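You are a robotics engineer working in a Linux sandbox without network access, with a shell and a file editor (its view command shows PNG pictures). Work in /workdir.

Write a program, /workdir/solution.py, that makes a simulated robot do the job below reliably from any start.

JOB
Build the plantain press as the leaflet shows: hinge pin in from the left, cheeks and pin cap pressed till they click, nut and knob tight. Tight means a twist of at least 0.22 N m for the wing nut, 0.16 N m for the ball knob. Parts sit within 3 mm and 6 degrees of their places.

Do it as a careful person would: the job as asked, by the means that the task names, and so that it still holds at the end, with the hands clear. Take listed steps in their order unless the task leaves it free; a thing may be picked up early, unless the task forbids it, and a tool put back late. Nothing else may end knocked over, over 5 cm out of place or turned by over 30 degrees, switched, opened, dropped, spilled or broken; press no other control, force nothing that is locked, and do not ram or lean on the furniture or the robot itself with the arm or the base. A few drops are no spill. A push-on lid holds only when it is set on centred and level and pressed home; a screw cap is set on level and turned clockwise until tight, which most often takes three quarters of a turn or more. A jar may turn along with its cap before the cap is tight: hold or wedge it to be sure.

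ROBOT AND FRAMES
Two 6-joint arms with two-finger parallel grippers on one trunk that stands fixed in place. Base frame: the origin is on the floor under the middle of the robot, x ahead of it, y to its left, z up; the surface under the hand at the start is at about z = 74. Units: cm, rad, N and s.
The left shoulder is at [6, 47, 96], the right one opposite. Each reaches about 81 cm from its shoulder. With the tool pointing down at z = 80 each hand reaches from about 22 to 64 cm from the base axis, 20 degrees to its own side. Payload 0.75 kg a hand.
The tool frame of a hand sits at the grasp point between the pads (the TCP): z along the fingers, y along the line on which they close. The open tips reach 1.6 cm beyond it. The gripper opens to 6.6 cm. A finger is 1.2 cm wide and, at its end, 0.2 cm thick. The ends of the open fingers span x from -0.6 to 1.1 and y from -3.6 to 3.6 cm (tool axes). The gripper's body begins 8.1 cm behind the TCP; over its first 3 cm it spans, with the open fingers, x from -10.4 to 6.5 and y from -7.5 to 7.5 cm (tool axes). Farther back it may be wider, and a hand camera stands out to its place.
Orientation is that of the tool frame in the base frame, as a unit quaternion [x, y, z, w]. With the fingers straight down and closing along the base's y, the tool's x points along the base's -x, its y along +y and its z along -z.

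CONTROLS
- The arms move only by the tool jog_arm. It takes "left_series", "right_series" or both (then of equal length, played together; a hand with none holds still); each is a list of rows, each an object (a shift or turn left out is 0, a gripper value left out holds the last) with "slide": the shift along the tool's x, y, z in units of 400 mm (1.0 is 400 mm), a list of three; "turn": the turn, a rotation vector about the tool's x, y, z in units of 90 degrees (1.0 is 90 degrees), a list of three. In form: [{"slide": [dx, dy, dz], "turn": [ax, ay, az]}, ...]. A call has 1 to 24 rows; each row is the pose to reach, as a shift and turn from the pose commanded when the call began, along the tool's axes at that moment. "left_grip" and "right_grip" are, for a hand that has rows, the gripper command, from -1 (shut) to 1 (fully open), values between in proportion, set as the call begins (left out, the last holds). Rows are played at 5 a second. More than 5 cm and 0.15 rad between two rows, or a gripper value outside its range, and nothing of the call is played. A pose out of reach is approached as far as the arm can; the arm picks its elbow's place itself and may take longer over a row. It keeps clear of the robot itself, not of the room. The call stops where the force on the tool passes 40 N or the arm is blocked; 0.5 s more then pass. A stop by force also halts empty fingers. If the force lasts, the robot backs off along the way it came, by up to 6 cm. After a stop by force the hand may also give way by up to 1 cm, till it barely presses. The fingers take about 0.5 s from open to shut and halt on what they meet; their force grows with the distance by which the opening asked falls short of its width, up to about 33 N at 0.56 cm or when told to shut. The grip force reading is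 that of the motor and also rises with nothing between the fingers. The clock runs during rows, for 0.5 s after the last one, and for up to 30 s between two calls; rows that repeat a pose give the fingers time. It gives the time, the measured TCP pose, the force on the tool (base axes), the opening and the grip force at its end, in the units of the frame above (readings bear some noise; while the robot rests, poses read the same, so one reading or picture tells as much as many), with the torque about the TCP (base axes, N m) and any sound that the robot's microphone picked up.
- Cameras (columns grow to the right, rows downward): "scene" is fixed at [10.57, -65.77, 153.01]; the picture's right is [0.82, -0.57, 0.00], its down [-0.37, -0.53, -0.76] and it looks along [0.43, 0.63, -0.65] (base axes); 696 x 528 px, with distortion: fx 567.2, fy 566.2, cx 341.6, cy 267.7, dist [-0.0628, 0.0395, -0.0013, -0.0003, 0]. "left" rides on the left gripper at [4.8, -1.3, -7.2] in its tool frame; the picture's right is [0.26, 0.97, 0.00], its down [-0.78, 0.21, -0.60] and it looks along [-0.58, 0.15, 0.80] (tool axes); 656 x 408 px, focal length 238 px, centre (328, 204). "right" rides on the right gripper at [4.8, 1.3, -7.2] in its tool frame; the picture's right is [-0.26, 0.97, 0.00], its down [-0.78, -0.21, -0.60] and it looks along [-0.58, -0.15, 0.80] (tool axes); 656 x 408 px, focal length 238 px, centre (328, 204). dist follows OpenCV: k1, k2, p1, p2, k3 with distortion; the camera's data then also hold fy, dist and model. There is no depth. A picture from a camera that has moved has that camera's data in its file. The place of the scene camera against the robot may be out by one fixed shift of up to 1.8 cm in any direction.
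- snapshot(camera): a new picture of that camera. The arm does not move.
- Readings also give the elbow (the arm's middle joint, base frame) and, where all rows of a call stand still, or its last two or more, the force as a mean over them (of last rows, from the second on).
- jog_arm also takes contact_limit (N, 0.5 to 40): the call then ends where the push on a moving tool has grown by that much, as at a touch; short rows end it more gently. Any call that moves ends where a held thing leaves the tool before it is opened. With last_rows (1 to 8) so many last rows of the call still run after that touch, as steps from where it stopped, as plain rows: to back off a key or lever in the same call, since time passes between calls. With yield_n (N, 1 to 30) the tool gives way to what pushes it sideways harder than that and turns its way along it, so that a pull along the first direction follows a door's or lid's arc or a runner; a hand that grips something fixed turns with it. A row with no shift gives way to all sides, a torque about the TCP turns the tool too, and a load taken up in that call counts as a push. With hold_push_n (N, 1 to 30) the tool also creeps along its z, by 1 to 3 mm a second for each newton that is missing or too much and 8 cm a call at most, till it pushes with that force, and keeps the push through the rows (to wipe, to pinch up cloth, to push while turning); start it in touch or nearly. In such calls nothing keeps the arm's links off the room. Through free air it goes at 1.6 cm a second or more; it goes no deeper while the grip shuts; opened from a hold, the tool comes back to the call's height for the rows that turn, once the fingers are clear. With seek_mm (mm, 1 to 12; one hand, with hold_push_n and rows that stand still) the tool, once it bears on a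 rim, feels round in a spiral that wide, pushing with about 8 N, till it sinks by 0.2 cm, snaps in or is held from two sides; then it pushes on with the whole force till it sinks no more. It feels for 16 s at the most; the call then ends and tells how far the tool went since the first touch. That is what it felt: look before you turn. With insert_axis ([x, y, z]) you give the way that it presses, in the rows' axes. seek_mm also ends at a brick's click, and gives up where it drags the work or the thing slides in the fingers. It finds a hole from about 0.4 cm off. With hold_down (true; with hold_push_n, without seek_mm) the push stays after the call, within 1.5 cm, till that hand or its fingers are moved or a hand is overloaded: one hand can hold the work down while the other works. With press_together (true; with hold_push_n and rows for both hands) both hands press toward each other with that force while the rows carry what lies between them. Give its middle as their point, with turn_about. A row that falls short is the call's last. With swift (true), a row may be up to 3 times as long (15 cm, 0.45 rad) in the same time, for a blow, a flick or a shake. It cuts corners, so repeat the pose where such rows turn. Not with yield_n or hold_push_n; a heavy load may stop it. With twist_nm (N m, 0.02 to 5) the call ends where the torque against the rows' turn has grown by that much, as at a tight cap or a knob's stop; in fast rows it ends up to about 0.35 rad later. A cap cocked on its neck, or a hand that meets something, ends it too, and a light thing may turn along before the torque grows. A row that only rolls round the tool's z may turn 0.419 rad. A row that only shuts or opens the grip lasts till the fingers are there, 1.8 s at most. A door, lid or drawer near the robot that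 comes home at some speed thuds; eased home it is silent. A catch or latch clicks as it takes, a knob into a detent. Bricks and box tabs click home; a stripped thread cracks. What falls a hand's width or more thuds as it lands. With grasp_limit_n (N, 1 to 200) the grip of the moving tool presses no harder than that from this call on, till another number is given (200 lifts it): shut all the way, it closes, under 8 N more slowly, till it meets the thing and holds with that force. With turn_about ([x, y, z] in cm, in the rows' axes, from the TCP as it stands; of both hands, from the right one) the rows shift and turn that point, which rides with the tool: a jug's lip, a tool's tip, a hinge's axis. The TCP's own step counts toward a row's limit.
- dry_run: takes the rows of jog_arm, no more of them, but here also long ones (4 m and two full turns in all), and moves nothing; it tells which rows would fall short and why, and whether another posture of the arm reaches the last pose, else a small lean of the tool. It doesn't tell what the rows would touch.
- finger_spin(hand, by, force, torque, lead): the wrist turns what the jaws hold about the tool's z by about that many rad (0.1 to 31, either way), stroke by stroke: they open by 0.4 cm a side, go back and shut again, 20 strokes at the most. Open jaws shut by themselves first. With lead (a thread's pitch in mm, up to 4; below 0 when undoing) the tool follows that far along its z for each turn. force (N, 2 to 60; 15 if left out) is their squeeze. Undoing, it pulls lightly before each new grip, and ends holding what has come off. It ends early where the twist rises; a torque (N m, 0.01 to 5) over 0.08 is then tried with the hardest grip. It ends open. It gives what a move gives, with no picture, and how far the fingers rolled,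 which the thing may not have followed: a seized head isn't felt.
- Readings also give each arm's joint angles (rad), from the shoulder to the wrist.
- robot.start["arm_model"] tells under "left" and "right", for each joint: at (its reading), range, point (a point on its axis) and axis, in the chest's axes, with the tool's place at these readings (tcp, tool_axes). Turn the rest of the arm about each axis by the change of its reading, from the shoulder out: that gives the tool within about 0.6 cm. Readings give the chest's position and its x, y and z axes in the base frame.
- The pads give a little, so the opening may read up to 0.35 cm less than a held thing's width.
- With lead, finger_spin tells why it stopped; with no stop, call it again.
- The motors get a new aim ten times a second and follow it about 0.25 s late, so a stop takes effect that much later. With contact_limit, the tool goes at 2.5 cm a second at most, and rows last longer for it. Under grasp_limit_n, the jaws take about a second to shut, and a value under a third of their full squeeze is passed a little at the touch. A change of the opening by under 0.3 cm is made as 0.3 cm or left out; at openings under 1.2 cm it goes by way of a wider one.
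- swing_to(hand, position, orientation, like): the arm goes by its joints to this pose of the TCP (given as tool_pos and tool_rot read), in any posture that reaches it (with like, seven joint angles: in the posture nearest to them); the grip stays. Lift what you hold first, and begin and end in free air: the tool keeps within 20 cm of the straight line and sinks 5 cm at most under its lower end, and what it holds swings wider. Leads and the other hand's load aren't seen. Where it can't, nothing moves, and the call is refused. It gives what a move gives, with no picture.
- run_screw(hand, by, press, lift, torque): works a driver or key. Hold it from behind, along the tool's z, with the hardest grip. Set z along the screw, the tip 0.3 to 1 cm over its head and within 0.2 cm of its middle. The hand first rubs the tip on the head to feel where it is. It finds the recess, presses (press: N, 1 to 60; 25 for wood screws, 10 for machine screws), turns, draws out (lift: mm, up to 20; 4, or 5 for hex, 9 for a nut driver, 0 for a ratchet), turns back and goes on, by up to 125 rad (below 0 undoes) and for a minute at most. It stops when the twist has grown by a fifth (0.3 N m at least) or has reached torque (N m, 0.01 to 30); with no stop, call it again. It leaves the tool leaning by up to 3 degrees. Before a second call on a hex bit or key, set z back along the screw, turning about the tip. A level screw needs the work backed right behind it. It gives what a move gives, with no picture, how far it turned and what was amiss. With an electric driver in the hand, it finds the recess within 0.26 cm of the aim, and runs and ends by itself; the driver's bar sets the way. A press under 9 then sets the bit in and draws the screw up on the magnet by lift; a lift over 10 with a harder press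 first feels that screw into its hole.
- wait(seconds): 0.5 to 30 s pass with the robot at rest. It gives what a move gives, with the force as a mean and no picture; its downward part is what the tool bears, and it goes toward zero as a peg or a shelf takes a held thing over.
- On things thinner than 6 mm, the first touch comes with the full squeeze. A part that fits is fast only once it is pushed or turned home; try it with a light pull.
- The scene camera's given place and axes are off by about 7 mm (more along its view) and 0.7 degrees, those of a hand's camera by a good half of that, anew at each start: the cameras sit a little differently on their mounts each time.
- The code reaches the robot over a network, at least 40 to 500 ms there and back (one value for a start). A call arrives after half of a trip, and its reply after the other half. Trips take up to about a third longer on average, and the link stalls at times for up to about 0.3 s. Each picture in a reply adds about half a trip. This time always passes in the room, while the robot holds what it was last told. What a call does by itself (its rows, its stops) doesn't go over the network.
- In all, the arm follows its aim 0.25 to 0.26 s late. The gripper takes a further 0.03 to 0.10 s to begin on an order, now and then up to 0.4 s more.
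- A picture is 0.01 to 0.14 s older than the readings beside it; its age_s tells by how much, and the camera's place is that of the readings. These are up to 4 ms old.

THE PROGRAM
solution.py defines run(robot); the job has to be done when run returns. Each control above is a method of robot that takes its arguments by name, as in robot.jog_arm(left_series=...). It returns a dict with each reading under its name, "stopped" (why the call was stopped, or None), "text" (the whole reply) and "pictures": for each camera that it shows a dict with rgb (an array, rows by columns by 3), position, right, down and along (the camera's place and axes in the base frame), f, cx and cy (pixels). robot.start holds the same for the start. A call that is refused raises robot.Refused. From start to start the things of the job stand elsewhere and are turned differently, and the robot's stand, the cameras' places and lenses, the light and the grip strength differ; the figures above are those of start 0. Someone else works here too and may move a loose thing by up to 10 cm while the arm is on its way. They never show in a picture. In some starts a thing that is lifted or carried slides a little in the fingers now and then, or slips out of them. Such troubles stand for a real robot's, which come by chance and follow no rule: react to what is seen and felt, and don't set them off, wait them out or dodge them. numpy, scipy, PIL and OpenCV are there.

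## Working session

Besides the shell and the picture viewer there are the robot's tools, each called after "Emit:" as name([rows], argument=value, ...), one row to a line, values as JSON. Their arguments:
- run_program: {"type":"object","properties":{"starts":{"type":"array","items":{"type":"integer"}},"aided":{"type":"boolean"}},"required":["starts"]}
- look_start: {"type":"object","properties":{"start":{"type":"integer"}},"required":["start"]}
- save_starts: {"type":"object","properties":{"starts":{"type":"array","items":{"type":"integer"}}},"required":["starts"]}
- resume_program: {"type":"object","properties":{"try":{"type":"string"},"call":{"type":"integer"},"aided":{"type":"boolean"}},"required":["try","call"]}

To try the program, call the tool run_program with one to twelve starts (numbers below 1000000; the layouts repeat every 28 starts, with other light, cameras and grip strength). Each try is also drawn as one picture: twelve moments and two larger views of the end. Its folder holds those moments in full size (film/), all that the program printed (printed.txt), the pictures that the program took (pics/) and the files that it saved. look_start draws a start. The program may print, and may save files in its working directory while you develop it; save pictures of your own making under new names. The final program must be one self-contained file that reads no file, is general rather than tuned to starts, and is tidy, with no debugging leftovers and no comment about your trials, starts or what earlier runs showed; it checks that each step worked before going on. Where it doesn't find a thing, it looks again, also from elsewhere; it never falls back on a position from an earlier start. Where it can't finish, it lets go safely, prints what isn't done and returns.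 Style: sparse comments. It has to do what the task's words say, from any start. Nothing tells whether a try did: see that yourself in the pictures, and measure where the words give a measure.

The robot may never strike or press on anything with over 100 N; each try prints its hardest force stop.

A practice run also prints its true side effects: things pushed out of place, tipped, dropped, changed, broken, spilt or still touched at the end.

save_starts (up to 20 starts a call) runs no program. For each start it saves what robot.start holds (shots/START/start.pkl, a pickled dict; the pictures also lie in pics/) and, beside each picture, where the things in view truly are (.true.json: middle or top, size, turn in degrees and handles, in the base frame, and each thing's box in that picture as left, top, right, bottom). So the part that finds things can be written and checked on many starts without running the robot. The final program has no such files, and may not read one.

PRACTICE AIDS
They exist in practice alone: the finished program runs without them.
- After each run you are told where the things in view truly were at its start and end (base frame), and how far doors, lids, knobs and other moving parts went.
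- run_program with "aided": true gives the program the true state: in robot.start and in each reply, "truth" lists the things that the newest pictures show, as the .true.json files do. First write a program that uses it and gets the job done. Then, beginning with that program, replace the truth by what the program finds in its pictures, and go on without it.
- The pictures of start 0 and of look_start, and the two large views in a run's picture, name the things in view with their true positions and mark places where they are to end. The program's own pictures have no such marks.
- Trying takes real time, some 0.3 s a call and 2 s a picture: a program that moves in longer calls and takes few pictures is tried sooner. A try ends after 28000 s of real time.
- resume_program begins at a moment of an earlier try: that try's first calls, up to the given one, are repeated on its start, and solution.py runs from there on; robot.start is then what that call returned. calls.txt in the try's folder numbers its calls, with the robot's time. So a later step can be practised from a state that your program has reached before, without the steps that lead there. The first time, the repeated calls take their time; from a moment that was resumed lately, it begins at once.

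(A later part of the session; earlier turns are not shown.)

```bash
cd /workdir; cat src/c_vision.py src/e_scene.py src/f_plan.py
```

```text
# Colours: log(red / green), log(blue / green) and log brightness against the table's, with their spreads.
COLOURS = {
    'table': ((0.0, 0.0, -0.25), (0.11, 0.16, 0.6)),
    'green': ((-0.6, -0.42, -0.9), (0.27, 0.24, 0.7)),
    'slot': ((-0.35, -0.35, -1.7), (0.3, 0.3, 0.6)),
    'oak': ((0.3, -0.62, -0.3), (0.12, 0.2, 0.7)),
    'beech': ((0.25, -0.38, -0.1), (0.12, 0.2, 0.6)),
    'bore': ((0.35, -0.45, -1.0), (0.2, 0.3, 0.6)),
    'white': ((0.02, -0.04, 0.15), (0.1, 0.15, 0.35)),
    'hollow': ((0.08, -0.12, -0.7), (0.16, 0.25, 0.8)),
    'steel': ((0.02, -0.06, -0.15), (0.14, 0.25, 0.6)),
    'black': ((0.02, 0.0, -1.6), (0.18, 0.22, 0.42)),
    'red': ((1.1, -0.05, -0.6), (0.35, 0.2, 0.7)),
    'brass': ((0.22, -1.0, -0.3), (0.13, 0.25, 0.7)),
}
COLOURS['finger'] = COLOURS['black']
NAMES = list(COLOURS)
MEANS, SPREADS = np.array(list(COLOURS.values())).transpose(1, 0, 2)
TABLE_ID, FINGER_ID = NAMES.index('table'), NAMES.index('finger')


def tones(rgb):
    c = np.log(rgb + 8.0)
    return np.stack([c[..., 0] - c[..., 1], c[..., 2] - c[..., 1], np.log(rgb.mean(-1) + 8.0)], -1)


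def table_tone(rgb):
    t = tones(cv2.blur(rgb, (5, 5))[::4, ::4].astype(np.float32)).reshape(-1, 3)
    t = t[(abs(t[:, 0] - 0.05) < 0.22) & (abs(t[:, 1] + 0.08) < 0.26) & (t[:, 2] > 4.2)]
    return np.median(t, 0) if len(t) > 200 else None


class View:
    """One picture. Shapes are given to it in the camera's frame."""

    def __init__(self, picture, grey):
        self.rgb = picture['rgb']
        self.image = cv2.GaussianBlur(self.rgb.astype(np.float32), (0, 0), 0.6)
        self.f = picture['f']
        self.centre = np.array([picture['cx'], picture['cy']]) - 0.5
        self.size = np.array(self.rgb.shape[1::-1])
        self.pose = frame(*[picture[k] for k in ('right', 'down', 'along', 'position')])
        self.grey = grey

    def pixels(self, points):
        return self.f * points[..., :2] / np.maximum(points[..., 2:], 1e-3) + self.centre

    def rays(self, uv):
        return np.concatenate([(uv - self.centre) / self.f, np.ones_like(uv[..., :1])], -1)

    def inside(self, uv, margin=2):
        return ((uv > margin) & (uv < self.size - 1 - margin)).all(-1)

    def sample(self, uv):
        return cv2.remap(self.image, uv.astype(np.float32), None, cv2.INTER_LINEAR, borderMode=cv2.BORDER_REPLICATE)

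    def likeness(self, rgb, colour):
        d = (tones(rgb) - self.grey - MEANS[colour]) / SPREADS[colour]
        return 1 / (1 + ((d ** 2).sum(-1) / 5) ** 3)

    def cast(self, shape, uv):
        """Depth, solid and colour that the model shows at these pixels."""
        rays = self.rays(uv)
        depth, owner = np.full(len(uv), np.inf), np.full(len(uv), -1)
        for i, (planes, ends, _, _) in enumerate(shape.solids):
            points, pick = ends.reshape(-1, 3), np.arange(len(uv))
            if points[:, 2].min() > 0.1:
                seen = self.pixels(points)
                pick = pick[((uv >= seen.min(0)) & (uv <= seen.max(0))).all(1)]
            slope = rays[pick] @ planes[:, :3].T + 1e-12
            t = -planes[:, 3] / slope
            near, far = np.where(slope < 0, t, 0).max(1), np.where(slope > 0, t, np.inf).min(1)
            hit = (near < far) & (near > 0) & (near < depth[pick])
            depth[pick[hit]], owner[pick[hit]] = near[hit], i
        return depth, owner, np.array([NAMES.index(s[3]) for s in shape.solids] + [TABLE_ID])[owner]

    def edges(self, shape, others, step):
        """Points on the shape's visible edges, their normals in the picture and the colours on either side."""
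        lines, owners = [], []
        for i, (planes, ends, sides, _) in enumerate(shape.solids):
            front = (planes[:, 3] > 0)[sides]
            sharp = (planes[sides[:, 0], :3] * planes[sides[:, 1], :3]).sum(1) < 0.6
            lines.append(ends[(front[:, 0] != front[:, 1]) | (front[:, 0] & sharp)])
            owners.append(np.full(len(lines[-1]), i))
        lines, owners = np.concatenate(lines), np.concatenate(owners)
        keep = lines[:, :, 2].max(1) > 1.6
        a, b, owners = lines[keep, 0], lines[keep, 1], owners[keep]
        for p, q in ((a, b), (b, a)):
            cut = p[:, 2] < 1.5
            p[cut] += (q - p)[cut] * ((1.5 - p[cut, 2]) / (q - p)[cut, 2])[:, None]
        along = self.pixels(b) - self.pixels(a)
        length = norm(along, axis=1) + 1e-9
        marks = np.arange(step / 2, length.sum(), step)
        line = np.searchsorted(np.cumsum(length), marks)
        s = 1 - (np.cumsum(length)[line] - marks) / length[line]
        s = s * a[line, 2] / (s * a[line, 2] + (1 - s) * b[line, 2])
        points = a[line] + s[:, None] * (b - a)[line]
        keep = self.inside(self.pixels(points), 4)
        points, line = points[keep], line[keep]
        normal = (along / length[:, None])[line] @ [[0, 1], [-1, 0]]
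        uv, whole = self.pixels(points), shape + others
        depth, owner, colour = [v.reshape(2, -1) for v in self.cast(whole, np.r_[uv - normal, uv + normal])]
        own = owner == owners[line]
        hidden = self.cast(whole, uv)[0] < points[:, 2] - 0.06
        keep = own.any(0) & ~hidden & ~(~own & (depth < points[:, 2] - 0.6)).any(0)
        if shape.solids[0][3] != 'finger':
            keep &= (self.cast(others, np.r_[uv - 3 * normal, uv + 3 * normal])[2] != FINGER_ID).reshape(2, -1).all(0)
        keep &= (colour != FINGER_ID).any(0)
        return points[keep], normal[keep], colour[:, keep]

    def profile(self, uv, normal, colour, reach):
        """How well each place along each normal looks like the edge that is expected there."""
        t = np.arange(-reach - 3, reach + 3.1, 0.5)
        line = uv[:, None] + t[:, None] * normal[:, None]
        side = (normal @ [[0, 1.2], [-1.2, 0]])[:, None]
        rgb = (self.sample(line) + self.sample(line + side) + self.sample(line - side)) / 3
        before, after = rgb[:, 2:-10], rgb[:, 10:-2]
        slope = norm(rgb[:, 2:] - rgb[:, :-2], axis=-1)
        low, mid, high = slope[:, 4:-6], slope[:, 5:-5], slope[:, 6:-4]
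        place = t[6:-6] + 0.25 * np.clip((high - low) / (2 * mid - low - high + 1e-6), -1, 1)
        contrast = norm(np.log((after + 12) / (before + 12)), axis=-1)
        score = ((mid >= low) & (mid > high)) * contrast ** 3 / (contrast ** 3 + 0.2 ** 3)
        first, second = colour[0][:, None], colour[1][:, None]
        beyond = [np.maximum(self.likeness(c, k), 0.25 * (k == TABLE_ID)) for c, k in ((before, first), (after, second))]
        expected = ((MEANS[second] - MEANS[first]) * (tones(after) - tones(before)) * [3, 3, 1]).sum(-1)
        score *= beyond[0] * beyond[1] * np.where(first == second, 0.4, np.where(expected > 0, 1, 0.2))
        return place, score * self.inside(line[:, 6:-6])

    def fit(self, shape, prior, spread, others, reach, start=None, step=4, fewest=8):
        """Moves the shape's pose until its edges match. spread is the covariance of the prior, in the shape's
        own axes. Returns the pose, the share of the edges that were found and the covariance."""
        pose, weight = prior if start is None else start, inv(spread)
        for wide, narrow in ((reach, max(reach / 5, 1.5)), (max(reach / 3, 3), 1.2), (2.5, 0.7)):
            points, normal, colour = self.edges(shape.at(pose), others, step)
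            if len(points) < 8:
                return prior, 0.0, spread
            place, score = self.profile(self.pixels(points), normal, colour, int(1.3 * wide) + 1)
            pull = self.f / points[:, 2:] * np.c_[normal, -(normal * points[:, :2]).sum(1) / points[:, 2]]
            pull = pull @ pose[:3, :3]
            jacobian = np.c_[pull, np.cross(carry(inv(pose), points), pull)]
            offset, move = untwist(inv(prior) @ pose), np.zeros(6)
            for sigma in np.geomspace(wide / 1.5, narrow, 10):
                w = score * np.exp(-0.5 * ((place - (jacobian @ move)[:, None]) / sigma) ** 2)
                total = w.sum(1) + 1e-9
                trust = total / (total + 0.15) / max(0.5 * sigma, 1.0) ** 2 * step / 8
                info = jacobian.T @ (jacobian * trust[:, None]) + weight
                move = np.linalg.solve(info, jacobian.T @ (trust * (w * place).sum(1) / total) - weight @ offset)
            pose = pose @ twist(move)
        plain = colour[0] != colour[1]
        return pose, (total[plain] > 0.1).sum() / max(plain.sum(), fewest), inv(info)

    def candidates(self, camera, shape, others, yaws, count):
        """Likely places of a thing that lies on the table, from a plan view of its first solid's colour."""
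        cell, corner = 0.4, np.array([15.0, -45.0])
        body = Shape(shape.solids[:1]).corners()
        plan = corner + cell * np.stack(np.meshgrid(np.arange(190), np.arange(270), indexing='ij'), -1)
        points = carry(inv(camera), np.dstack([plan, np.full(plan.shape[:2], TABLE + 0.75 * body[:, 2].max())]))
        uv = self.pixels(points)
        seen = self.inside(uv) & (points[..., 2] > 3)
        seen[seen] = self.cast(others, uv[seen])[2] != FINGER_ID
        match = self.likeness(self.sample(uv), NAMES.index(shape.solids[0][3]))
        match = np.where(seen, 2 * match - 1, 0).astype(np.float32)
        half, found = int(norm(body[:, :2], axis=1).max() / cell) + 6, []
        for yaw in yaws:
            outline = cv2.convexHull((carry(turn('z', yaw), body)[:, 1::-1] / cell + half).round().astype(np.int32))
            inner = cv2.fillConvexPoly(np.zeros((2 * half + 1,) * 2, np.float32), outline, 1)
            rim = cv2.dilate(inner, np.ones((7, 7))) - inner
            score = cv2.filter2D(match, -1, inner / inner.sum() - 0.5 * rim / rim.sum(), borderType=cv2.BORDER_CONSTANT)
            peaks = (score == cv2.dilate(score, np.ones((half, half)))) & (score > 0.3)
            found += [(s, *xy, yaw) for s, xy in zip(score[peaks], plan[peaks])]
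        best = []
        for _, x, y, yaw in sorted(found, reverse=True):
            if len(best) < count and all(np.hypot(x - a, y - b) > half * cell / 2 for a, b, _ in best):
                best.append((x, y, yaw))
        return best


    def spots(self, camera, shape, rests, places, front, cell):
        """Scores a small shape's outline in each resting pose at each place; returns the best of each patch of places.
        front holds, for every fourth pixel, the depth beyond which known things would hide it."""
        logs, found = np.log(self.image + 12), []
        like = np.zeros(logs.shape[:2] + (len(NAMES),), np.float32)
        for colour in {NAMES.index(s[3]) for s in shape.solids}:
            like[..., colour] = self.likeness(self.image, colour)
        patch = np.unique(places[:, :2] // (24 * cell), axis=0, return_inverse=True)[1].ravel()
        for near in (places[patch == k] for k in range(patch.max() + 1)):
            middle, best = near.mean(0), (0, None)
            scale, offsets = self.f / carry(inv(camera), middle)[2], (near - middle) @ camera[:3, :3]
            for rest in rests:
                points, normal, colour = self.edges(shape.at(inv(camera) @ shift(*middle) @ rest), Shape(), 1.5 * cell * scale)
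                rim = (colour == TABLE_ID).sum(0) == 1
                if rim.sum() < 12:
                    continue
                outward = (normal * np.where(colour[0] == TABLE_ID, -1, 1)[:, None])[rim] * (0.6 + 0.7 * cell * scale)
                points = points[rim] + offsets[:, None]
                uv = self.pixels(points)
                (u, v), (a, b) = (np.clip(uv + s * outward + 0.5, 0, self.size - 1).astype(int).transpose(2, 0, 1) for s in (-1, 1))
                seen = self.inside(uv) & (points[..., 2] < front[v // 4, u // 4])
                contrast, own = norm(logs[v, u] - logs[b, a], axis=-1), colour[:, rim].max(0)
                score = seen * like[v, u, own] * (1 - 0.3 * like[b, a, own]) * contrast ** 2 / (contrast ** 2 + 0.25 ** 2)
                score = score.sum(1) / (0.5 * seen.sum(1) + 0.5 * len(own))
                best = max(best, (score.max(), shift(*near[score.argmax()]) @ rest), key=lambda t: t[0])
            found.append(best)
        return [pose for score, pose in sorted(found, key=lambda t: -t[0]) if score > 0.15]

class Scene:
    """Where things are. A Kalman filter holds both arms' offsets and the places of the base and the boards."""

    def __init__(self, robot):
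        self.robot = robot
        self.left, self.right = Arm(robot, 'left'), Arm(robot, 'right')
        self.state = np.zeros(18 + 3 * len(HOLDERS))
        self.left.fix, self.right.fix = self.state[:9], self.state[9:18]
        arm = np.r_[np.radians([1.2, 0.7, 0.7, 3.5, 2.5, 2.5]), 0.4, 0.4, 0.3]
        self.doubt = np.diag(np.r_[arm, arm, np.ones(3 * len(HOLDERS))] ** 2)
        self.found, self.home, self.lost = set(), set(), {}
        self.sits = {part: (board, shift(*place)) for part, (board, place, _) in PARTS.items()}

    def other(self, arm):
        return self.left if arm is self.right else self.right

    def slots(self, holder):
        return 18 + 3 * HOLDERS.index(holder) + np.arange(3)

    def pose(self, holder):
        return flat(*self.state[self.slots(holder)])

    def unsure(self, holder, length, degrees):
        i = self.slots(holder)
        self.doubt[i, i] += np.array([length, length, degrees]) ** 2

    def load(self, holder):
        return [part for part, (on, _) in self.sits.items() if on == holder]

    def shape(self, holder, without=()):
        parts = [SHAPES[part].at(self.sits[part][1]) for part in self.load(holder) if part not in without]
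        return sum(parts, Shape() if holder in without else SHAPES[holder])

    def snap(self, arm):
        picture = self.robot.snapshot(camera=arm.side)['pictures'][arm.side]
        return View(picture, arm.grey)

    def things(self, without=()):
        return sum((self.shape(h, without).at(self.pose(h)) for h in self.found), Shape())

    def surroundings(self, arm, without=()):
        """What the hand's camera should see, in its own frame."""
        near, other = fingers(arm.width), self.other(arm)
        if norm((other.pose - arm.pose)[:3, 3]) < 25:
            near += fingers(other.width).at(inv(arm.pose) @ other.pose)
        if arm.held and arm.held not in without:
            near += SHAPES[arm.held].at(arm.in_hand)
        return near.at(inv(arm.mount)) + self.things(without).at(inv(arm.pose @ arm.mount))

    def calibrate(self, arm):
        """Finds the camera's place on the hand from the outline of the fingers."""
        given, fits = inv(arm.mount), []
        for opening in (2.5, 4.5, 3.5, 5.5, 3.0, 4.0):
            arm.grip(opening)
            view = self.snap(arm)
            view.grey = arm.grey = table_tone(view.rgb)
            blades, knuckles, roots = (fingers(arm.width, (piece,)) for piece in range(3))
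            tries = []
            for depth in np.arange(-1.5, 1.6, 0.5):
                pose = view.fit(blades, given @ shift(z=depth), spreads((0.5, 0.5, 0.05), 0.2), Shape(), 32)[0]
                tries.append(view.fit(blades + knuckles, given, spreads(0.6, 0.3), roots.at(pose), 16, pose))
            pose = max(tries, key=lambda t: t[1])[0]
            pose, share, _ = view.fit(blades + knuckles, given, spreads(0.6, 0.3), roots.at(pose), 6, pose)
            note('calibrate', share, dg(inv(given) @ pose))
            for other in fits:
                if share > 0.9 - 0.05 * len(fits) and norm(untwist(inv(other) @ pose)[:3]) < 0.08:
                    arm.mount = inv(between(other, pose, 0.5))
                    return
            fits.append(pose)
        raise Trouble(f'the {arm.side} camera does not show its fingers clearly')

    def match(self, arm, view, holder, place, extra, reach, loose=()):
        """Fits a holder that is expected at place. Returns the share of its edges found
        and a function that enters the result in the filter."""
        slots = np.r_[np.arange(9) + 9 * (arm is self.right), self.slots(holder)]

        def predict(v):
            return inv(arm.true_pose(arm.q, v[:9]) @ twist(v[12:]) @ arm.mount) @ flat(*v[9:12])

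        values = np.r_[arm.fix, place, np.zeros(6)]
        prior = predict(values)
        slopes = np.stack([untwist(inv(prior) @ predict(values + 1e-4 * e)) / 1e-4 for e in np.eye(18)], 1)
        H = np.zeros((6, len(self.state)))
        H[:, slots] = slopes[:, :12]
        doubt = self.doubt.copy()
        doubt[slots[9:], slots[9:]] += np.array([extra[0], extra[0], extra[1]]) ** 2
        spread = H @ doubt @ H.T + slopes[:, 12:] @ spreads(0.08, 0.3) @ slopes[:, 12:].T
        others = self.surroundings(arm, [thing for thing in [holder] + self.load(holder) if thing not in loose])
        pose, share, left = view.fit(self.shape(holder, loose), prior, spread, others, reach, fewest=2 * reach + 10 * extra[0])

        def accept():
            gain = doubt @ H.T @ inv(spread)
            self.state[slots[9:]] = place
            self.state += gain @ untwist(inv(prior) @ pose)
            self.doubt = doubt - gain @ (spread - left) @ gain.T
            self.found.add(holder)
            return arm.pose @ arm.mount @ pose

        return share, accept

    def search(self, arm, view, holder):
        shape, tries = self.shape(holder), []
        yaws, turns = (range(-90, 90, 4), (0,)) if holder == 'base' else (range(-45, 45, 4), (0, 90, 180, 270))
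        for x, y, yaw in view.candidates(arm.pose @ arm.mount, shape, fingers(arm.width).at(inv(arm.mount)), yaws, 3):
            if any((norm(self.state[self.slots(h)[:2]] - (x, y)) < 14) != (h == holder) for h in self.found):
                continue
            for more in turns:
                share, accept = self.match(arm, view, holder, (x, y, yaw + more), (3, 6), 16)
                tries.append((share - 0.02 * (more > 0), accept))
        share, accept = max(tries, key=lambda t: t[0], default=(0, None))
        note('search', holder, share)
        return (share - 0.1, accept) if share > 0.7 else (0, None)

    def look(self, arm, holder, view=None, loose=()):
        """The holder's pose as this hand sees it now, or None. Loose parts on it don't count."""
        view, tries = view or self.snap(arm), []
        if holder in self.found:
            for extra, reach, enough in (((0.1, 0.4), 10, 0.6), ((1.0, 4), 30, 0.85)):
                share, accept = self.match(arm, view, holder, self.state[self.slots(holder)].copy(), extra, reach, loose)
                note('look', holder, share)
                if share > enough:
                    return accept()
                tries.append((share + 0.1 * (not tries) * (share > 0.4), accept))
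        share, accept = max(tries + [self.search(arm, view, holder)], key=lambda t: t[0])
        return accept() if share > 0.45 else None

    def sight(self, arm, view, part, prior, spread, reach=8, fewest=8):
        """Fits one part near the pose prior. Returns its pose and the share of its edges found."""
        camera, others = arm.pose @ arm.mount, self.surroundings(arm, [part])
        pose, share, _ = view.fit(SHAPES[part], inv(camera) @ prior, spread, others, reach, step=2, fewest=fewest)
        return camera @ pose, share

    def nearest(self, point):
        return min(self.found, key=lambda holder: norm((point - self.pose(holder)[:3, 3])[:2]))

    def floor(self, xy):
        """Height of the table, board or base at these places."""
        heights = np.full(len(xy), TABLE)
        for holder in self.found:
            inside = abs(carry(inv(self.pose(holder)), np.c_[xy, heights])[:, :2]) < SHAPES[holder].corners()[:, :2].max(0)
            heights[inside.all(1)] = TABLE + (2.4 if holder == 'base' else 1.2)
        return heights

    def scan(self, arm, view, part, centre, radius, guesses):
        """The best fit of a stray part, at a guess or anywhere round centre: the share of its edges found, and its pose."""
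        camera, shape = arm.pose @ arm.mount, SHAPES[part]
        cell = np.clip(np.ptp(shape.corners(), axis=0).max() / 25, 0.2, 0.7)
        xy = np.mgrid[-radius:radius:cell, -radius:radius:cell].reshape(2, -1).T + centre[:2]
        places = np.c_[xy, self.floor(xy)]
        places = places[view.inside(view.pixels(carry(inv(camera), places))) & (xy[:, 0] > TRUNK_FRONT)]
        uv = np.mgrid[2:view.size[1] + 2:4, 2:view.size[0] + 2:4][::-1].transpose(1, 2, 0)
        depth, _, colour = view.cast(self.surroundings(arm, [part]), uv.reshape(-1, 2))
        front = (depth + np.where(colour == NAMES.index('oak'), 0.5, -1.5)).reshape(uv.shape[:2])
        tries = [(0.05, pose) for pose in guesses]
        for k, rests in enumerate(RESTS[part] if len(places) else []):
            rests = [turn('z', heading(guesses[0])) @ rest for rest in rests]
            tries += [(-0.03 * (k > 0), pose) for pose in view.spots(camera, shape, rests, places, front, cell)[:4]]
        fits = [(bonus, *self.sight(arm, view, part, pose, spreads(0.25, 4), 8, 40)) for bonus, pose in tries]
        note('scan', *['%.2f %s' % (s + b, T[:3, 3].round(1)) for b, T, s in fits if s > 0.4])
        return max(((share + bonus, pose) for bonus, pose, share in fits), key=lambda t: t[0])


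PINCH = np.array([0.33, 0.0, 1.2])
FINGERTIP = np.array([0.34, 0.0, 1.52])
DOWNWARD = np.array([0.0, 0.0, -1.0])
REACH = 59.3
SAFE_HEIGHT = TABLE + 19


def outline(shape, count=5):
    ends = np.concatenate([s[1] for s in shape.solids])
    return np.concatenate([ends[:, 0] + s * (ends[:, 1] - ends[:, 0]) for s in np.linspace(0, 1, count)])


def gripper(arm, width):
    """Points on the outside of the hand, in the tool's frame."""
    body = box((-3, 3), 15, (-11, -8.1), 'black') + box((-10.4, 3), 5, (-18, -8.6), 'black')
    camera = box(3.2, 3.2, (-2.8, 0.1), 'black').at(arm.mount)
    return np.r_[outline(fingers(width, (0,)), 8), outline(fingers(width, (2,)) + camera, 3), outline(body)]


def distance(points, shape):
    """Roughly how far the points stay from the shape, 3 cm at most."""
    return min([(points @ s[0][:, :3].T + s[0][:, 3]).max(1).min() for s in shape.solids] + [3.0])


def pulled_in(arm, goal):
    toward = (arm.points[1] - carry(goal, [0, 0, -20])) * [1, 1, 0]
    while arm.stretch(goal) > REACH - 0.5:
        goal = shift(*0.3 * toward / norm(toward)) @ goal
    return goal


def within_reach(arm, poses):
    return next((T for T in poses if arm.stretch(shift(z=2) @ T) < REACH - 0.7), poses[-1])


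def raised(arm, pose):
    return pulled_in(arm, shift(z=max(SAFE_HEIGHT - pose[2, 3], 0)) @ pose)


def strain(arm, goal, points, obstacles):
    """How awkward it is to come down to this pose and to leave it upward."""
    stretch = max(arm.stretch(goal), arm.stretch(shift(z=3.5) @ goal))
    if stretch > REACH:
        return 100 + stretch
    points = carry(goal, points)
    room = min(distance(np.r_[points, points + [0, 0, 2], points + [0, 0, 5]], obstacles),
               points[:, 2].min() - TABLE + 0.5)
    outward = goal[:2, 3] - arm.points[1, :2]
    aside = np.degrees(abs(np.angle(complex(*-goal[:2, 0]) / complex(*outward))))
    return (0.25 * max(stretch - 55, 0) ** 2 + 6 * max(1.2 - room, 0) ** 2 + 30 * max(0.2 - room, 0)
            + (aside / 70) ** 2 + max(aside - 160, 0))


def grip_pose(point, yaw=0.0, tilt=0.0, roll=0.0):
    return shift(*point) @ turn('z', yaw) @ turn('x', roll) @ hand(0, 0, 0, 0, tilt) @ shift(*-PINCH)
```

```bash
cd /workdir; sed -n 1,310p src/g_job.py
```

```text
def spins(axis, angles):
    return [turn(axis, a) for a in angles]


AS_IS, ROUND = [np.eye(4)], spins('z', range(-100, 101, 20))
SWIVELS = (0, 5, -5, 11, -11, 19, -19)
FOOT, PIN_END = (0, 0, 0), (0, -7.9, 0)
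PITCH, SPIN_OPENING = 0.125, 5.6
LEVER_REST = shift(-10.2, 4.8, 2.45) @ turn('z', 90)
TORQUES = {'nut': 0.36, 'knob': 0.28}
ON_LEVER = ('lever', 'punch', 'washer', 'nut', 'knob')
# Part: hand, point to pinch, width there, heading of the hand, turns that leave it alike, the way it goes in,
# how far from its seat it is let go, and the rims on that way: how far from the seat each is met, and by which point.
Handling = namedtuple('Handling', 'side point width yaw turns way short rims')
HANDLING = {
    'right cheek': Handling('left', (0, 0, 5.0), 1.4, 0, AS_IS, DOWNWARD, 0.2, [(1.5, FOOT)]),
    'left cheek': Handling('left', (0, 0, 5.0), 1.4, 0, AS_IS, DOWNWARD, 0.2, [(1.5, FOOT)]),
    'cup': Handling('left', (0, 0, 1.5), 5.8, 0, ROUND, DOWNWARD, 0, [(0.6, FOOT)]),
    'stop': Handling('left', (0, 0, 2.9), 2.2, 0, ROUND, DOWNWARD, 0, [(1.3, FOOT)]),
    'punch': Handling('left', (0, 0, 3.75), 1.2, 0, spins('z', (0, -90)), DOWNWARD, 0, [(1.4, FOOT)]),
    'lever': Handling('left', (-0.3, 0, 0.8), 3.6, 0, AS_IS, DOWNWARD, 0, [(4.3, FOOT), (3.0, (7.5, 0, 0)), (1.8, FOOT)]),
    'pin': Handling('left', (0, 0.8, -0.1), 1.8, -90, spins('y', range(-30, 31, 10)), (0, -1, 0), 0.3,
                    [(7.9, PIN_END), (6.4, FOOT), (2.7, FOOT)]),
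    'cap': Handling('right', (0, -0.9, 0.17), 2.0, 90, spins('y', range(-30, 31, 10)), (0, 1, 0), 0.4, [(1.1, FOOT)]),
    'washer': Handling('right', (0, 0, 0.25), 2.7, 0, ROUND, DOWNWARD, 0.7, [(2.0, FOOT)]),
    'nut': Handling('right', (0, 0, 0.85), 1.7, 90, spins('z', (0, 180)), DOWNWARD, 0.9, [(1.5, FOOT)]),
    'knob': Handling('right', (0, 0, 2.75), 3.7, 0, ROUND, DOWNWARD, 0.9, [(1.6, FOOT)]),
}
# Hand: the face on the hinge's axis that it pushes, and its heading, lean, opening and pushing point for that.
Pushing = namedtuple('Pushing', 'face yaw tilt width point')
PUSHING = {'left': Pushing((8.5, 4.5, 6.9), -90, 45, 0, np.array([-0.6, 0, 1.6])),
           'right': Pushing((8.5, -5.5, 7.0), 90, 20, 0.6, np.array([-0.85, 0, -0.4]))}
# Where to try next when a part misses its hole: along the camera's line of sight, and across it.
MISSES = [(0, 0), (0, 0), (0.14, 0), (-0.14, 0), (0, 0.12), (0, -0.12), (0.28, 0), (-0.28, 0)]
VIEWPOINTS = [(50, 27, 100, 15, 5), (42, 14, 102, 10, 10), (54, 38, 100, 0, 10), (34, 24, 100, 30, -10)]


def middle(part, pose):
    corners = SHAPES[part].corners()
    return carry(pose, (corners.min(0) + corners.max(0)) / 2)


def footprint_gap(place, others):
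    base = np.c_[outline(box(24, 12, (0.5, 0.6), 'green'), 13)[:, :2], np.full(13 * 12, 0.5)]
    return distance(carry(flat(*place), base), others)


class Job(Scene):
    def park(self, arm):
        s = 1 if arm is self.left else -1
        arm.move(raised(arm, arm.pose), hand(34, 38 * s, 98, -15 * s))

    def clear_way(self, arm):
        other = self.other(arm)
        if abs(other.pose[1, 3]) < 33 and not other.busy:
            self.park(other)

    def travel(self, arm, goal):
        if norm((goal - arm.pose)[:2, 3]) < 4 and angle(inv(goal) @ arm.pose) < 15:
            arm.move(goal)
        else:
            arm.move(raised(arm, arm.pose), raised(arm, goal), goal)

    def see(self, arm, holder, view=None, loose=()):
        pose = self.look(arm, holder, view, loose)
        if pose is None:
            raise Trouble(f'the {holder} is not to be seen')
        return pose

    def hunt(self, arm, holder):
        s = 1 if arm is self.left else -1
        for x, y, z, yaw, tilt in VIEWPOINTS:
            self.travel(arm, hand(x, s * y, z, -s * yaw, tilt))
            if self.look(arm, holder) is not None:
                note(holder, self.state[self.slots(holder)])
                return
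        raise Trouble(f'the {holder} is nowhere to be seen')

    def survey(self):
        for arm, s in ((self.right, -1), (self.left, 1)):
            arm.take_over()
            arm.move(hand(40, s * 30, 98, -s * 10, -5))
            self.calibrate(arm)
            arm.grip(FULL_OPENING, 1)
        self.hunt(self.right, 'lever board')
        self.park(self.right)
        self.hunt(self.left, 'press board')
        self.hunt(self.left, 'base')

    def next_drag(self, goal_x):
        """The next short shift of the base between the boards, toward where both hands reach it."""
        x, y, yaw = self.state[self.slots('base')]
        boards = sum((box(25, 24, (-9, 9), 'oak').at(self.pose(b)) for b in HOLDERS[1:]), Shape())
        dx = max(goal_x - x, -5.0)

        def cost(dy):
            gaps = [footprint_gap((x + s * dx, y + dy, yaw), boards) for s in (1, 1.7)]
            return sum(max(2.0 - g, 0) ** 2 for g in gaps) + 0.5 * abs(y + dy - 6) + 0.1 * dy ** 2

        return np.array([dx, min(np.linspace(-0.4, 0.4, 9) * dx, key=cost), 0])

    def draw_base_near(self):
        """Hooks the shut fingers into the round recess and pulls."""
        arm, tip = self.left, np.array([0.6, 0, 1.55])

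        def hook(place):
            lean = shift(*place) @ turn('x', -15)
            return within_reach(arm, [lean @ hand(0, 0, 0, 0, tilt) @ shift(*-tip) for tilt in range(-6, 42, 2)])

        def recess(height, x=0.0):
            return carry(base, [1, 0, height]) + [x, 0, 0]

        base = self.pose('base')
        goal_x = TRUNK_FRONT + 5.5 - carry(turn('z', heading(base)), SHAPES['base'].corners())[:, 0].min()
        arm.grip(0)
        self.travel(arm, pulled_in(arm, hook(recess(12))))
        for height in (5.5, 3.2, 1.3):
            base = self.see(arm, 'base')
            arm.move(hook(recess(height, -0.9)), pace=0.8, free=height > 3)
        for _ in range(30):
            base = self.see(arm, 'base')
            step = self.next_drag(goal_x)
            note('drag', dg(base)[[0, 1, 5]], step, carry(inv(base) @ arm.pose, tip))
            if step[0] > -1.0 or carry(inv(base) @ arm.pose, tip)[2] > 2.4:
                break
            along = step / norm(step)
            free, wall, end = (arm.joints(hook(recess(1.35) + s), arm.q) for s in (0.6 * along, 1.5 * along, 1.7 * along + step))
            pull = along * min(17, 6.2 / norm(arm.forward(wall)[1][:3] @ (arm.leaning(wall, along) - arm.leaning(wall, 0 * along))))
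            stroke = [(0, 0.4), (0, 0.8)] + [(s, 1) for s in np.linspace(0, 1, 15)] + [(1, 1), (1, 0.6), (0.9, 0.2)]
            arm.play([arm.leaning(free, 4 * DOWNWARD)] * 3
                     + [arm.leaning(wall + s * (end - wall), k * pull + DOWNWARD) for s, k in stroke])
            self.state[self.slots('base')[:2]] = (carry(arm.pose, tip) - 1.3 * along - base[:3, 0])[:2]
            self.unsure('base', 0.7, 2)
        arm.move(shift(x=0.6) @ arm.pose, shift(0.6, 0, 10) @ arm.pose, pace=1.5, free=False)
        if self.see(arm, 'base')[0, 3] > goal_x + 2:
            raise Trouble('the base has not come near')
        note('base', self.state[self.slots('base')])

    def seat_of(self, part):
        if part in HOSTS:
            host, point = HOSTS[part]
            return shift(*carry(self.sits[host][1], point))
        return shift(*PARTS[part][2])

    def place_of(self, part):
        return self.pose('base') @ self.seat_of(part)

    def best_turn(self, arm, part, pose, grip, width, turns):
        """The turn of a round or square part with which the hand comes at it most easily, and its strain."""
        points, obstacles = gripper(arm, width), self.things([part])
        obstacles += box((0, TRUNK_FRONT), 60, (TABLE, TABLE + 9), 'black')
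        near = carry(pose, [0, 0, 0])
        obstacles.solids = [s for s in obstacles.solids if (s[0] @ np.r_[near, 1]).max() < 16]
        return min(((strain(arm, pose @ T @ grip, points, obstacles), T) for T in turns), key=lambda t: t[0])

    def plan_grip(self, arm, part, pose, place):
        """The hand's pose on the part that suits both picking and placing, and its strain."""
        how, options, floor = HANDLING[part], [], self.floor(pose[None, :2, 3])[0] + 0.05
        for tilt in range(0 if how.way is DOWNWARD else 16, 45, 4):
            grip = grip_pose(how.point, how.yaw, tilt)
            grip = shift(z=max(floor - carry(pose @ grip, FINGERS[0][0].corners())[:, 2].min(), 0)) @ grip
            first, T = self.best_turn(arm, part, pose, grip, min(how.width + 1.6, FULL_OPENING), how.turns)
            second, _ = self.best_turn(arm, part, place, grip, how.width + 0.8, ROUND if part == 'nut' else how.turns)
            options.append((first + second + (tilt / 30) ** 2, T @ grip, tilt, first, second))
        best = min(options, key=lambda t: t[0])
        note('grip', part, *best[2:])
        return best[1], best[0]

    def find(self, arm, part, view=None, least=0.3):
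        """Looks at the part where it last sat."""
        holder, seat = self.sits[part]
        view = view or self.snap(arm)
        riders = [p for p in self.load(holder) if p == part or part == 'lever' and p in ON_LEVER and part in self.home]
        under = self.look(arm, holder, view, riders)
        under = self.pose(holder) if under is None else under
        if part in self.home:
            near, far = spreads((0.06, 0.1, 0.01), (0.1, 0.1, 1.2)), spreads((0.15, 0.4, 0.01), (0.1, 0.1, 4))
        else:
            near, far = spreads((0.1, 0.1, 0.04), (0.4, 0.4, 1.5)), spreads(0.4, (3, 3, 6))
        pose, share = self.sight(arm, view, part, under @ seat, near)
        if share < 0.8:
            turns = spins('z', range(-90, 90, 20)) if (part, holder) == ('nut', 'base') else AS_IS
            others = [self.sight(arm, view, part, under @ seat @ T, far, 20) for T in turns]
            pose, share = max([(pose, share)] + [(T, s - 0.12) for T, s in others], key=lambda t: t[1])
        note('find', part, share, dg(inv(under @ shift(*PARTS[part][2 if holder == 'base' else 1])) @ pose))
        if share < least:
            raise Lost(f'the {part} is not where it was', part, under @ seat)
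        if share > 0.45:
            for p in riders:
                self.sits[p] = holder, inv(under) @ pose @ inv(seat) @ self.sits[p][1]
        return pose

    def overlook(self, arm, point, height):
        """A picture from this height over the table, with the point just beyond the fingertips."""
        def pose(tilt):
            tool = hand(0, 0, TABLE + height, np.degrees(np.arctan2(outward[1], outward[0])), tilt)
            camera = tool @ arm.mount
            ray = camera[:3, :3] @ [0, -0.33, 1]
            return shift(*(point - camera[:3, 3] - ray * (TABLE + 2 - camera[2, 3]) / ray[2])[:2]) @ tool

        outward = point - arm.points[1]
        self.clear_way(arm)
        self.travel(arm, pulled_in(arm, within_reach(arm, [pose(tilt) for tilt in (0, 10, 20)])))
        view = self.snap(arm)
        self.look(arm, self.nearest(point), view)
        return view

    def locate(self, part):
        """Searches for a part that has been moved or has fallen, first round where it was last."""
        last, (board, place, _) = self.lost[part], PARTS[part]
        near = [middle(part, last) + (x, y, 0) for x, y in ((0, 0), (-8, 0), (8, 0), (0, -14), (0, 14))]
        far = [np.array([x, y, TABLE]) for x in (32, 48, 64) for y in (-32, -12, 8, 28, 48)]
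        best = 0, None
        for count, centre in enumerate(near + sorted(far, key=lambda p: norm(p - near[0]))):
            arm = getattr(self, HANDLING[part].side)
            if norm((centre - arm.points[1])[:2]) > 68:
                arm = self.other(arm)
            centre[0] = max(centre[0], TRUNK_FRONT + 6)
            arm.grip(FULL_OPENING, 1)
            view = self.overlook(arm, centre, 19)
            guesses = [self.pose(board) @ shift(*place), self.place_of(part) @ shift(*np.multiply(HANDLING[part].way, -HANDLING[part].short))]
            share, pose = self.scan(arm, view, part, centre, 14, guesses)
            if share > 0.55:
                view = self.overlook(arm, middle(part, pose), 14)
                again, pose = self.scan(arm, view, part, middle(part, pose), 3, [pose])
                best = max(best, (0.3 * share + 0.7 * again, pose), key=lambda t: t[0])
            note('locate', part, count, share, best[0], dg(best[1]))
            if best[0] > max(0.85 - 0.05 * count, 0.62):
                holder = self.nearest(middle(part, best[1]))
                self.sits[part] = holder, inv(self.pose(holder)) @ best[1]
                del self.lost[part]
                return
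        raise Trouble(f'the {part} is nowhere to be seen')

    def check_hold(self, arm, view, swivels=SWIVELS):
        """Measures where the part sits in the fingers. The pads square it up, but it may slide or swivel between them."""
        gripped, fits = shift(*-PINCH) @ arm.gripped, []
        slip = untwist(shift(*-PINCH) @ arm.in_hand @ inv(gripped)) * [1, 0, 1, 0, 1, 0]
        for sunk, swivel in [(0, swivel) for swivel in swivels] + [(sunk, 0) for sunk in (0.3, 0.6, 0.9, 1.3, -0.3)]:
            if sunk and max(share for share, _ in fits) > 0.6:
                break
            held = shift(*sunk * arm.pose[2, :3] * [-1, 0, -1]) @ turn('y', swivel) @ twist(slip) @ gripped
            give = moved_spread(spreads((0.1, 0.06, 0.1), (1, 1.8, 1)), held)
            pose, share = self.sight(arm, view, arm.held, arm.pose @ shift(*PINCH) @ held, give, 10)
            fits.append((share - 0.05 * (swivel != 0) - 0.002 * abs(swivel) - 0.1 * (sunk != 0), pose))
            if fits[-1][0] > 0.92:
                break
        share, pose = max(fits, key=lambda t: t[0])
        note('hold', share, len(fits), arm.width, dg(shift(*-PINCH) @ inv(arm.pose) @ pose @ inv(gripped)))
        if share > 0.6:
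            arm.in_hand = inv(arm.pose) @ pose

    def pick(self, arm, part, place):
        if arm.held == part:
            return
        how, self.left.heard, self.right.heard = HANDLING[part], '', ''
        self.clear_way(arm)
        holder, seat = self.sits[part]
        pose = self.pose(holder) @ seat
        grip = self.plan_grip(arm, part, pose, place)[0]
        top = SHAPES[part].corners()[:, 2].max() - how.point[2] + 1.0
        arm.grip(min(how.width + 1.6, FULL_OPENING), 1)
        self.travel(arm, pulled_in(arm, shift(z=top + 4) @ pose @ grip))
        arm.move(pulled_in(arm, shift(z=top + 0.4) @ self.find(arm, part) @ grip), pace=1.2)
        pose = self.find(arm, part)
        arm.move(pulled_in(arm, shift(z=top) @ pose @ grip), pose @ grip, pace=0.8)
        arm.settle(pose @ grip, PINCH, DOWNWARD, 0.09)
        note('at grip', dg(inv(pose @ grip) @ arm.pose))
        arm.grip(0, 5)
        note('width', arm.width)
        if abs(arm.width - how.width + 0.1) > 0.45:
            arm.grip(min(how.width + 1.6, FULL_OPENING))
            raise Lost(f'the fingers have missed the {part}', part, pose)
        arm.held, arm.in_hand, arm.gripped = part, inv(arm.pose) @ pose, inv(grip)
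        del self.sits[part]
        arm.move(shift(z=1.0) @ arm.pose, shift(z=2.5) @ arm.pose, pulled_in(arm, shift(z=6) @ arm.pose), pace=0.7, free=False)
        self.check_hold(arm, self.snap(arm))

    def aim_part(self, arm, turned, afresh=False, entered=False):
        """Looks at the held part and the base; returns the tool's pose that puts the part in its seat."""
        view = self.snap(arm)
        self.check_hold(arm, view, (0,) if entered else SWIVELS)
        if arm.held == 'knob' or afresh and arm.held in HOSTS:
            self.find(arm, HOSTS[arm.held][0], view, 0)
        return self.see(arm, 'base', view) @ self.seat_of(arm.held) @ turned @ inv(arm.in_hand)

    def pass_lever(self):
        """The right hand lays the lever across the base, where the left one reaches it."""
        arm = self.right
        if not arm.held:
            self.overlook(arm, self.pose('base')[:3, 3], 16)
        self.pick(arm, 'lever', self.pose('base') @ LEVER_REST)
        self.travel(arm, pulled_in(arm, shift(z=9) @ self.pose('base') @ LEVER_REST @ inv(arm.in_hand)))
        for height in (4.5, 1.0, -0.1):
            view = self.snap(arm)
            self.check_hold(arm, view)
            self.look(arm, 'base', view)
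            arm.move(shift(z=height) @ self.pose('base') @ LEVER_REST @ inv(arm.in_hand), pace=0.7, free=height > 0)
        self.let_go(arm)

    def insert(self, arm, part):
        """Carries the held part over and feeds it in."""
        how = HANDLING[part]
        _, turned = self.best_turn(arm, part, self.place_of(part), inv(arm.in_hand), how.width + 0.8,
                                   ROUND if part == 'nut' else how.turns)
        way, upright = self.pose('base')[:3, :3] @ how.way, how.way is DOWNWARD

        def back(distance):
```

```bash
cd /workdir; sed -n 310,610p src/g_job.py
```

```text
        def back(distance):
            return shift(*-distance * way) @ aside @ goal

        def tip():
            return carry(arm.in_hand, point)

        def to_go():
            return (carry(goal, tip()) - carry(arm.pose, tip())) @ way

        goal, aside, first = self.place_of(part) @ turned @ inv(arm.in_hand), np.eye(4), how.rims[0][0]
        self.travel(arm, pulled_in(arm, shift(z=2) @ back(first + 2.5)))
        goal = self.aim_part(arm, turned, True)
        arm.move(back(first + 1.5), pace=0.8)
        goal = self.aim_part(arm, turned, True)
        for rim, point in how.rims:
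            inside = rim < first
            for attempt, miss in enumerate(MISSES):
                depth = np.cross(way, np.cross((arm.pose @ arm.mount)[:3, 2], way))
                depth /= norm(depth)
                aside = shift(*miss[0] * depth + miss[1] * np.cross(way, depth))
                # Downward, the shoulder alone makes the last move, for joints that stick don't keep in step.
                slant = arm.swings(tip())[:, 1] if upright else way
                stroke, slant = np.eye(6)[1] / (slant @ way), slant / (slant @ way)
                arm.move(shift(*-0.25 * slant) @ back(rim + 0.05), pace=0.4, free=not (inside or attempt))
                goal = self.aim_part(arm, turned, entered=inside)
                arm.settle(shift(*-0.25 * slant) @ back(rim), tip(), slant, 0.05 if upright else 0.08)
                note('over', rim, err(arm, goal, point))
                if upright:
                    arm.creep(stroke * (to_go() - rim + 0.45))
                else:
                    arm.move(back(rim - 0.5), pace=0.2, free=False)
                goal = self.aim_part(arm, turned, entered=inside)
                note('probe', err(arm, goal, point), arm.force)
                if to_go() > rim - 0.17:
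                    arm.stir(tip(), carry(back(0), tip()), way, 2 + inside, 0.3)
                    goal = self.aim_part(arm, turned, entered=inside)
                    note('stir', err(arm, goal, point), arm.force)
                if to_go() < rim - 0.17:
                    break
                arm.move(shift(*-0.5 * way) @ arm.pose, pace=0.4, free=False)
                goal = self.aim_part(arm, turned, entered=inside)
            else:
                arm.move(back(first + 1.5), pace=0.5, free=False)
                raise Trouble(f'the {part} does not go in')
        arm.move(back(how.short - 0.1), pace=0.3, free=False)
        goal = self.aim_part(arm, turned, entered=True)
        note('down', err(arm, goal, point), arm.force)

    def let_go(self, arm):
        part, pose = arm.held, arm.pose @ arm.in_hand
        arm.held, self.sits[part] = None, ('base', inv(self.pose('base')) @ pose)
        arm.grip(min(arm.width + 1.0, FULL_OPENING))
        if part == 'washer':
            self.sits[part] = 'base', self.seat_of(part)
        clear = carry(pose, SHAPES[part].corners())[:, 2].max() - carry(arm.pose, FINGERTIP)[2]
        arm.move(pulled_in(arm, shift(z=clear + 1.5) @ arm.pose), pace=0.8)
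        self.find(arm, part)

    def seated(self, part):
        """Notes that a part is home; the punch and the lever have some play there."""
        seat, sits = self.seat_of(part), self.sits[part][1]
        if part in ON_LEVER:
            seat = shift(*sits[:2, 3], seat[2, 3]) @ turn('z', heading(sits))
        self.sits[part] = 'base', seat
        self.home.add(part)

    def in_place(self, part):
        holder, pose = self.sits.get(part, (None, None))
        if holder != 'base':
            return False
        how, miss = HANDLING[part], (pose - self.seat_of(part))[:3, 3]
        return -miss @ how.way < how.short + 0.45 and norm(np.cross(miss, how.way)) < 0.45

    def clicked(self):
        return 'snap' in self.left.heard + self.right.heard

    def mount(self, part):
        arm = getattr(self, HANDLING[part].side)
        if part == 'lever' and not arm.held and (self.right.held or self.sits[part][0] == 'lever board'):
            self.pass_lever()
        if part == 'cap' and not self.left.busy:
            self.touch(self.left)
            self.seated('pin')
        self.pick(arm, part, self.place_of(part))
        checkpoint(self, 'got ' + part)
        self.insert(arm, part)
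        for force in (8, 12, 16):
            if part == 'cap' and not self.clicked():
                self.squeeze(force)
        self.let_go(arm)
        if not self.in_place(part):
            raise Trouble(f'the {part} is not in its place')

    def press_cheek(self, part):
        arm = self.left
        arm.grip(0)
        top = self.see(arm, 'base') @ self.seat_of(part) @ shift(z=8.0)
        top = within_reach(arm, [top @ hand(0, 0, 0, 0, tilt) @ shift(*-FINGERTIP) for tilt in range(0, 40, 2)])
        arm.move(shift(z=0.5) @ top, pace=0.5)
        arm.settle(shift(z=0.5) @ top, FINGERTIP, DOWNWARD, 0.1)
        arm.move(top, pace=0.2, free=False)
        q = arm.q
        for force in range(16, 70, 8):
            if self.clicked() or arm.play([arm.leaning(q, k * force * DOWNWARD) for k in (0.8, 0.9, 1, 1)]):
                break
            note('press', force, arm.force, dg(inv(top) @ arm.pose))
        arm.move(shift(z=2) @ top, pace=1.0)
        if not self.clicked():
            raise Trouble(f'the {part} has not clicked')

    def off_hinge(self, arm):
        """Where the hand's pushing point is, from the middle of the face that it is to push."""
        how = PUSHING[arm.side]
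        return carry(inv(self.pose('base')) @ arm.pose, how.point) - how.face

    def touch(self, arm):
        """Lays the fingers against the pin's head or the cap."""
        def pose(distance):
            bearing = turn('z', how.yaw) @ hand(-distance, 0, 0, 0, how.tilt) @ shift(*-how.point)
            return base @ shift(*how.face) @ turn('y', -lean) @ bearing

        how, base = PUSHING[arm.side], self.pose('base')
        way = base[:3, :3] @ turn('z', how.yaw)[:3, 0]
        for lean in range(0, 40, 5):
            if arm.stretch(pose(0)) < REACH - 2:
                break
        arm.grip(how.width)
        self.travel(arm, pulled_in(arm, shift(z=4) @ pose(2.0)))
        arm.move(pose(1.4), pace=1.0)
        base = self.see(arm, 'base')
        arm.settle(pose(0.8), how.point, way, 0.1)
        arm.move(pose(0), pace=0.25, free=False)
        arm.play([arm.leaning(arm.q, force * way) for force in (2, 4, 5, 5, 3, 2)])
        arm.busy = True
        self.see(arm, 'base')
        note('touch', arm.side, arm.force, self.off_hinge(arm))

    def back_off(self, arm):
        if arm.busy:
            away = np.sign(PUSHING[arm.side].face[1]) * self.pose('base')[:3, 1]
            arm.busy = False
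            arm.move(shift(*1.8 * away) @ arm.pose, shift(*2.2 * away) @ shift(z=4) @ arm.pose, pace=1.0, free=False)

    def squeeze(self, force):
        """The hands push toward each other along the hinge, for a moment."""
        way = self.pose('base')[:3, 1]
        pulse = np.maximum(force - np.array([30, 20, 10, 0, 0, 10, 20, 30, 40]), 2)
        poses = {arm: [arm.forward(arm.leaning(arm.q, f * s * way))[0] for f in pulse]
                 for arm, s in ((self.left, -1), (self.right, 1))}
        reply = self.robot.jog_arm(**{arm.side + '_series': arm.rows(rows) for arm, rows in poses.items()})
        for arm, rows in poses.items():
            arm.after(reply, rows[-1])
        note('squeeze', force, self.off_hinge(self.left), self.off_hinge(self.right))

    def press_cap(self):
        """One hand bears on the pin's head, the other on the cap."""
        for force in (18, 22, 25, 28, 31, 34, 36, 36):
            if self.clicked():
                break
            for arm in (self.left, self.right):
                if not arm.busy or norm(self.off_hinge(arm)) > 0.6:
                    self.back_off(arm)
                    self.touch(arm)
            self.squeeze(force)
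        self.back_off(self.right)
        self.back_off(self.left)
        if not self.clicked():
            raise Trouble('the cap has not clicked')

    def screw_down(self, part, torque):
        """Spins a part that sits on its stud, half a turn to each grip, and tightens it to this torque."""
        arm, how = self.left, HANDLING[part]
        self.clear_way(arm)
        grip = shift(z=how.point[2] - 0.1) @ hand(0, 0, 0, how.yaw) @ shift(z=-PINCH[2])
        pose = self.pose('base') @ self.sits[part][1]
        grip = self.best_turn(arm, part, pose, grip, SPIN_OPENING, how.turns)[1] @ grip
        arm.grip(SPIN_OPENING, 1)
        self.travel(arm, shift(z=8) @ pose @ grip)
        for height in (3.5, 0):
            pose, sits = self.find(arm, part), self.sits[part][1]
            above = max((sits - self.seat_of(part))[2, 3], 0)
            seat = pose @ inv(sits) @ shift(*sits[:3, 3] + above * DOWNWARD) @ turn('z', heading(sits))
            arm.move(shift(z=above + height) @ seat @ grip, pace=0.8)
        arm.settle(shift(z=above) @ seat @ grip, (0, 0, PINCH[2]), DOWNWARD, 0.09)
        note('above', above, dg(inv(seat @ grip) @ arm.pose))
        lowest = arm.joints(seat @ grip, arm.q)
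        rise = arm.joints(shift(z=1) @ seat @ grip, lowest) - lowest
        lead, turned, drags, step, excess = 0.6 * np.eye(6)[1] * arm.slack[1, 1], 0, [0.1], 60, 0

        def roll(degrees, wait, **options):
            wanted = lowest + rise * max(above - PITCH * turned / 360, 0)
            arm.roll(np.r_[(wanted + arm.slack[:, 0] + lead)[:5], arm.q[5]], degrees, wait, **options)
            return wanted - arm.q

        arm.grip(0)
        while turned < 360 * (above / PITCH + 3) and excess < torque:
            if arm.q[5] < (-1.4 if step == 60 else -2.6):
                lead = np.clip(lead + 0.6 * roll(-180, 2, **arm.opening(SPIN_OPENING)), -arm.slack[:, 1], arm.slack[:, 1])
                note('back', turned, (arm.pose - seat @ grip)[2, 3] - max(above - PITCH * turned / 360, 0), carry(inv(seat) @ arm.pose, (0, 0, 1.2))[:2], np.array(drags[-3:]))
                roll(0, 3, **arm.opening(0))
            before = arm.q[5]
            roll(step, 1, twist_nm=0.15)
            turned += np.degrees(before - arm.q[5])
            excess = arm.moment[2] - np.median(drags)
            if excess > 0.1:
                note('tighten', turned, step, arm.moment[2], excess, arm.width, np.degrees(arm.q[5]))
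                step = np.clip(70 * (torque - excess), 5, 15)
            else:
                step = min(2 * step, 60)
                drags.append(arm.moment[2])
        checkpoint(self, 'spun ' + part)
        arm.play([arm.q + arm.slack[:, 0]] * 2)
        self.sits[part] = 'base', self.seat_of(part) @ turn('z', heading(inv(self.pose('base')) @ arm.pose @ inv(grip)))
        arm.grip(SPIN_OPENING)
        arm.move(shift(z=4.5) @ arm.pose, pace=1.2)
        self.find_lever()
        self.find(arm, part)
        if excess < torque or (self.sits[part][1] - self.seat_of(part))[2, 3] > 0.25:
            raise Trouble(f'the {part} is not tight')

    def find_lever(self):
        """Looks along the lever from over its free end; returns how far that end is off the middle."""
        arm = self.left
        self.travel(arm, self.pose('base') @ hand(-9, 0, 19, 0, 0))
        self.find(arm, 'lever')
        return (self.seat_of('knob') - shift(*PARTS['knob'][2]))[1, 3]

    def straighten_lever(self):
        """Tightening swings the lever aside within its play; fingers that shut about the knob's place bring it back."""
        arm = self.left
        grip = shift(*PARTS['knob'][2]) @ hand(0, 0, 2.7) @ shift(*-PINCH)
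        arm.grip(FULL_OPENING, 1)
        for _ in range(4):
            aside = self.find_lever()
            note('aside', aside)
            if abs(aside) < 0.15:
                return
            arm.move(shift(z=3) @ self.pose('base') @ grip, pace=1.2)
            goal = self.see(arm, 'base', None, ON_LEVER) @ grip
            arm.move(goal, pace=0.8)
            arm.settle(goal, PINCH, DOWNWARD, 0.05)
            arm.grip(3.4, 5)
            arm.grip(FULL_OPENING)
            arm.move(shift(z=4) @ goal, pace=1.2)
            back = shift(8.5) @ turn('z', np.degrees(aside / 19.3)) @ shift(-8.5)
            self.sits.update({part: ('base', back @ self.sits[part][1]) for part in ON_LEVER})
        raise Trouble('the lever stays askew')

    def fit(self, part):
        for stray in list(self.lost):
            self.locate(stray)
        if not self.in_place(part):
            self.mount(part)
            checkpoint(self, 'in ' + part)
        if 'cheek' in part:
            self.press_cheek(part)
        elif part == 'cap':
            self.press_cap()
        elif part in TORQUES:
            self.screw_down(part, TORQUES[part])
        if part != 'pin':
            self.seated(part)

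    def withdraw(self):
        for arm in (self.right, self.left):
            self.back_off(arm)
            self.park(arm)

    def regroup(self):
        """After a mishap, both hands draw back and look afresh."""
        for arm in (self.left, self.right):
            arm.take_over()
        self.withdraw()
        if 'base' in self.found and not self.lost and not self.left.held:
            self.left.grip(FULL_OPENING, 1)
            self.hunt(self.left, 'base')

    def persist(self, step, part=None):
        for attempt in range(5):
            try:
                if attempt:
                    self.regroup()
                step(*[part] if part else [])
                return True
            except (Trouble, self.robot.Refused) as trouble:
                print(f'Trouble: {trouble}')
                if isinstance(trouble, Lost) and trouble.part not in self.home:
                    self.sits.pop(trouble.part, None)
                    self.lost[trouble.part] = trouble.pose
                note('TROUBLE', trouble)
                checkpoint(self, f'trouble {part} {attempt}')
        return False

    def steps(self):
        return ([('finding the things', self.survey, None), ('drawing the base near', self.draw_base_near, None)]
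                + [(part, self.fit, part) for part in PARTS]
                + [('straightening the lever', self.straighten_lever, None), ('clearing the hands', self.withdraw, None)])
```

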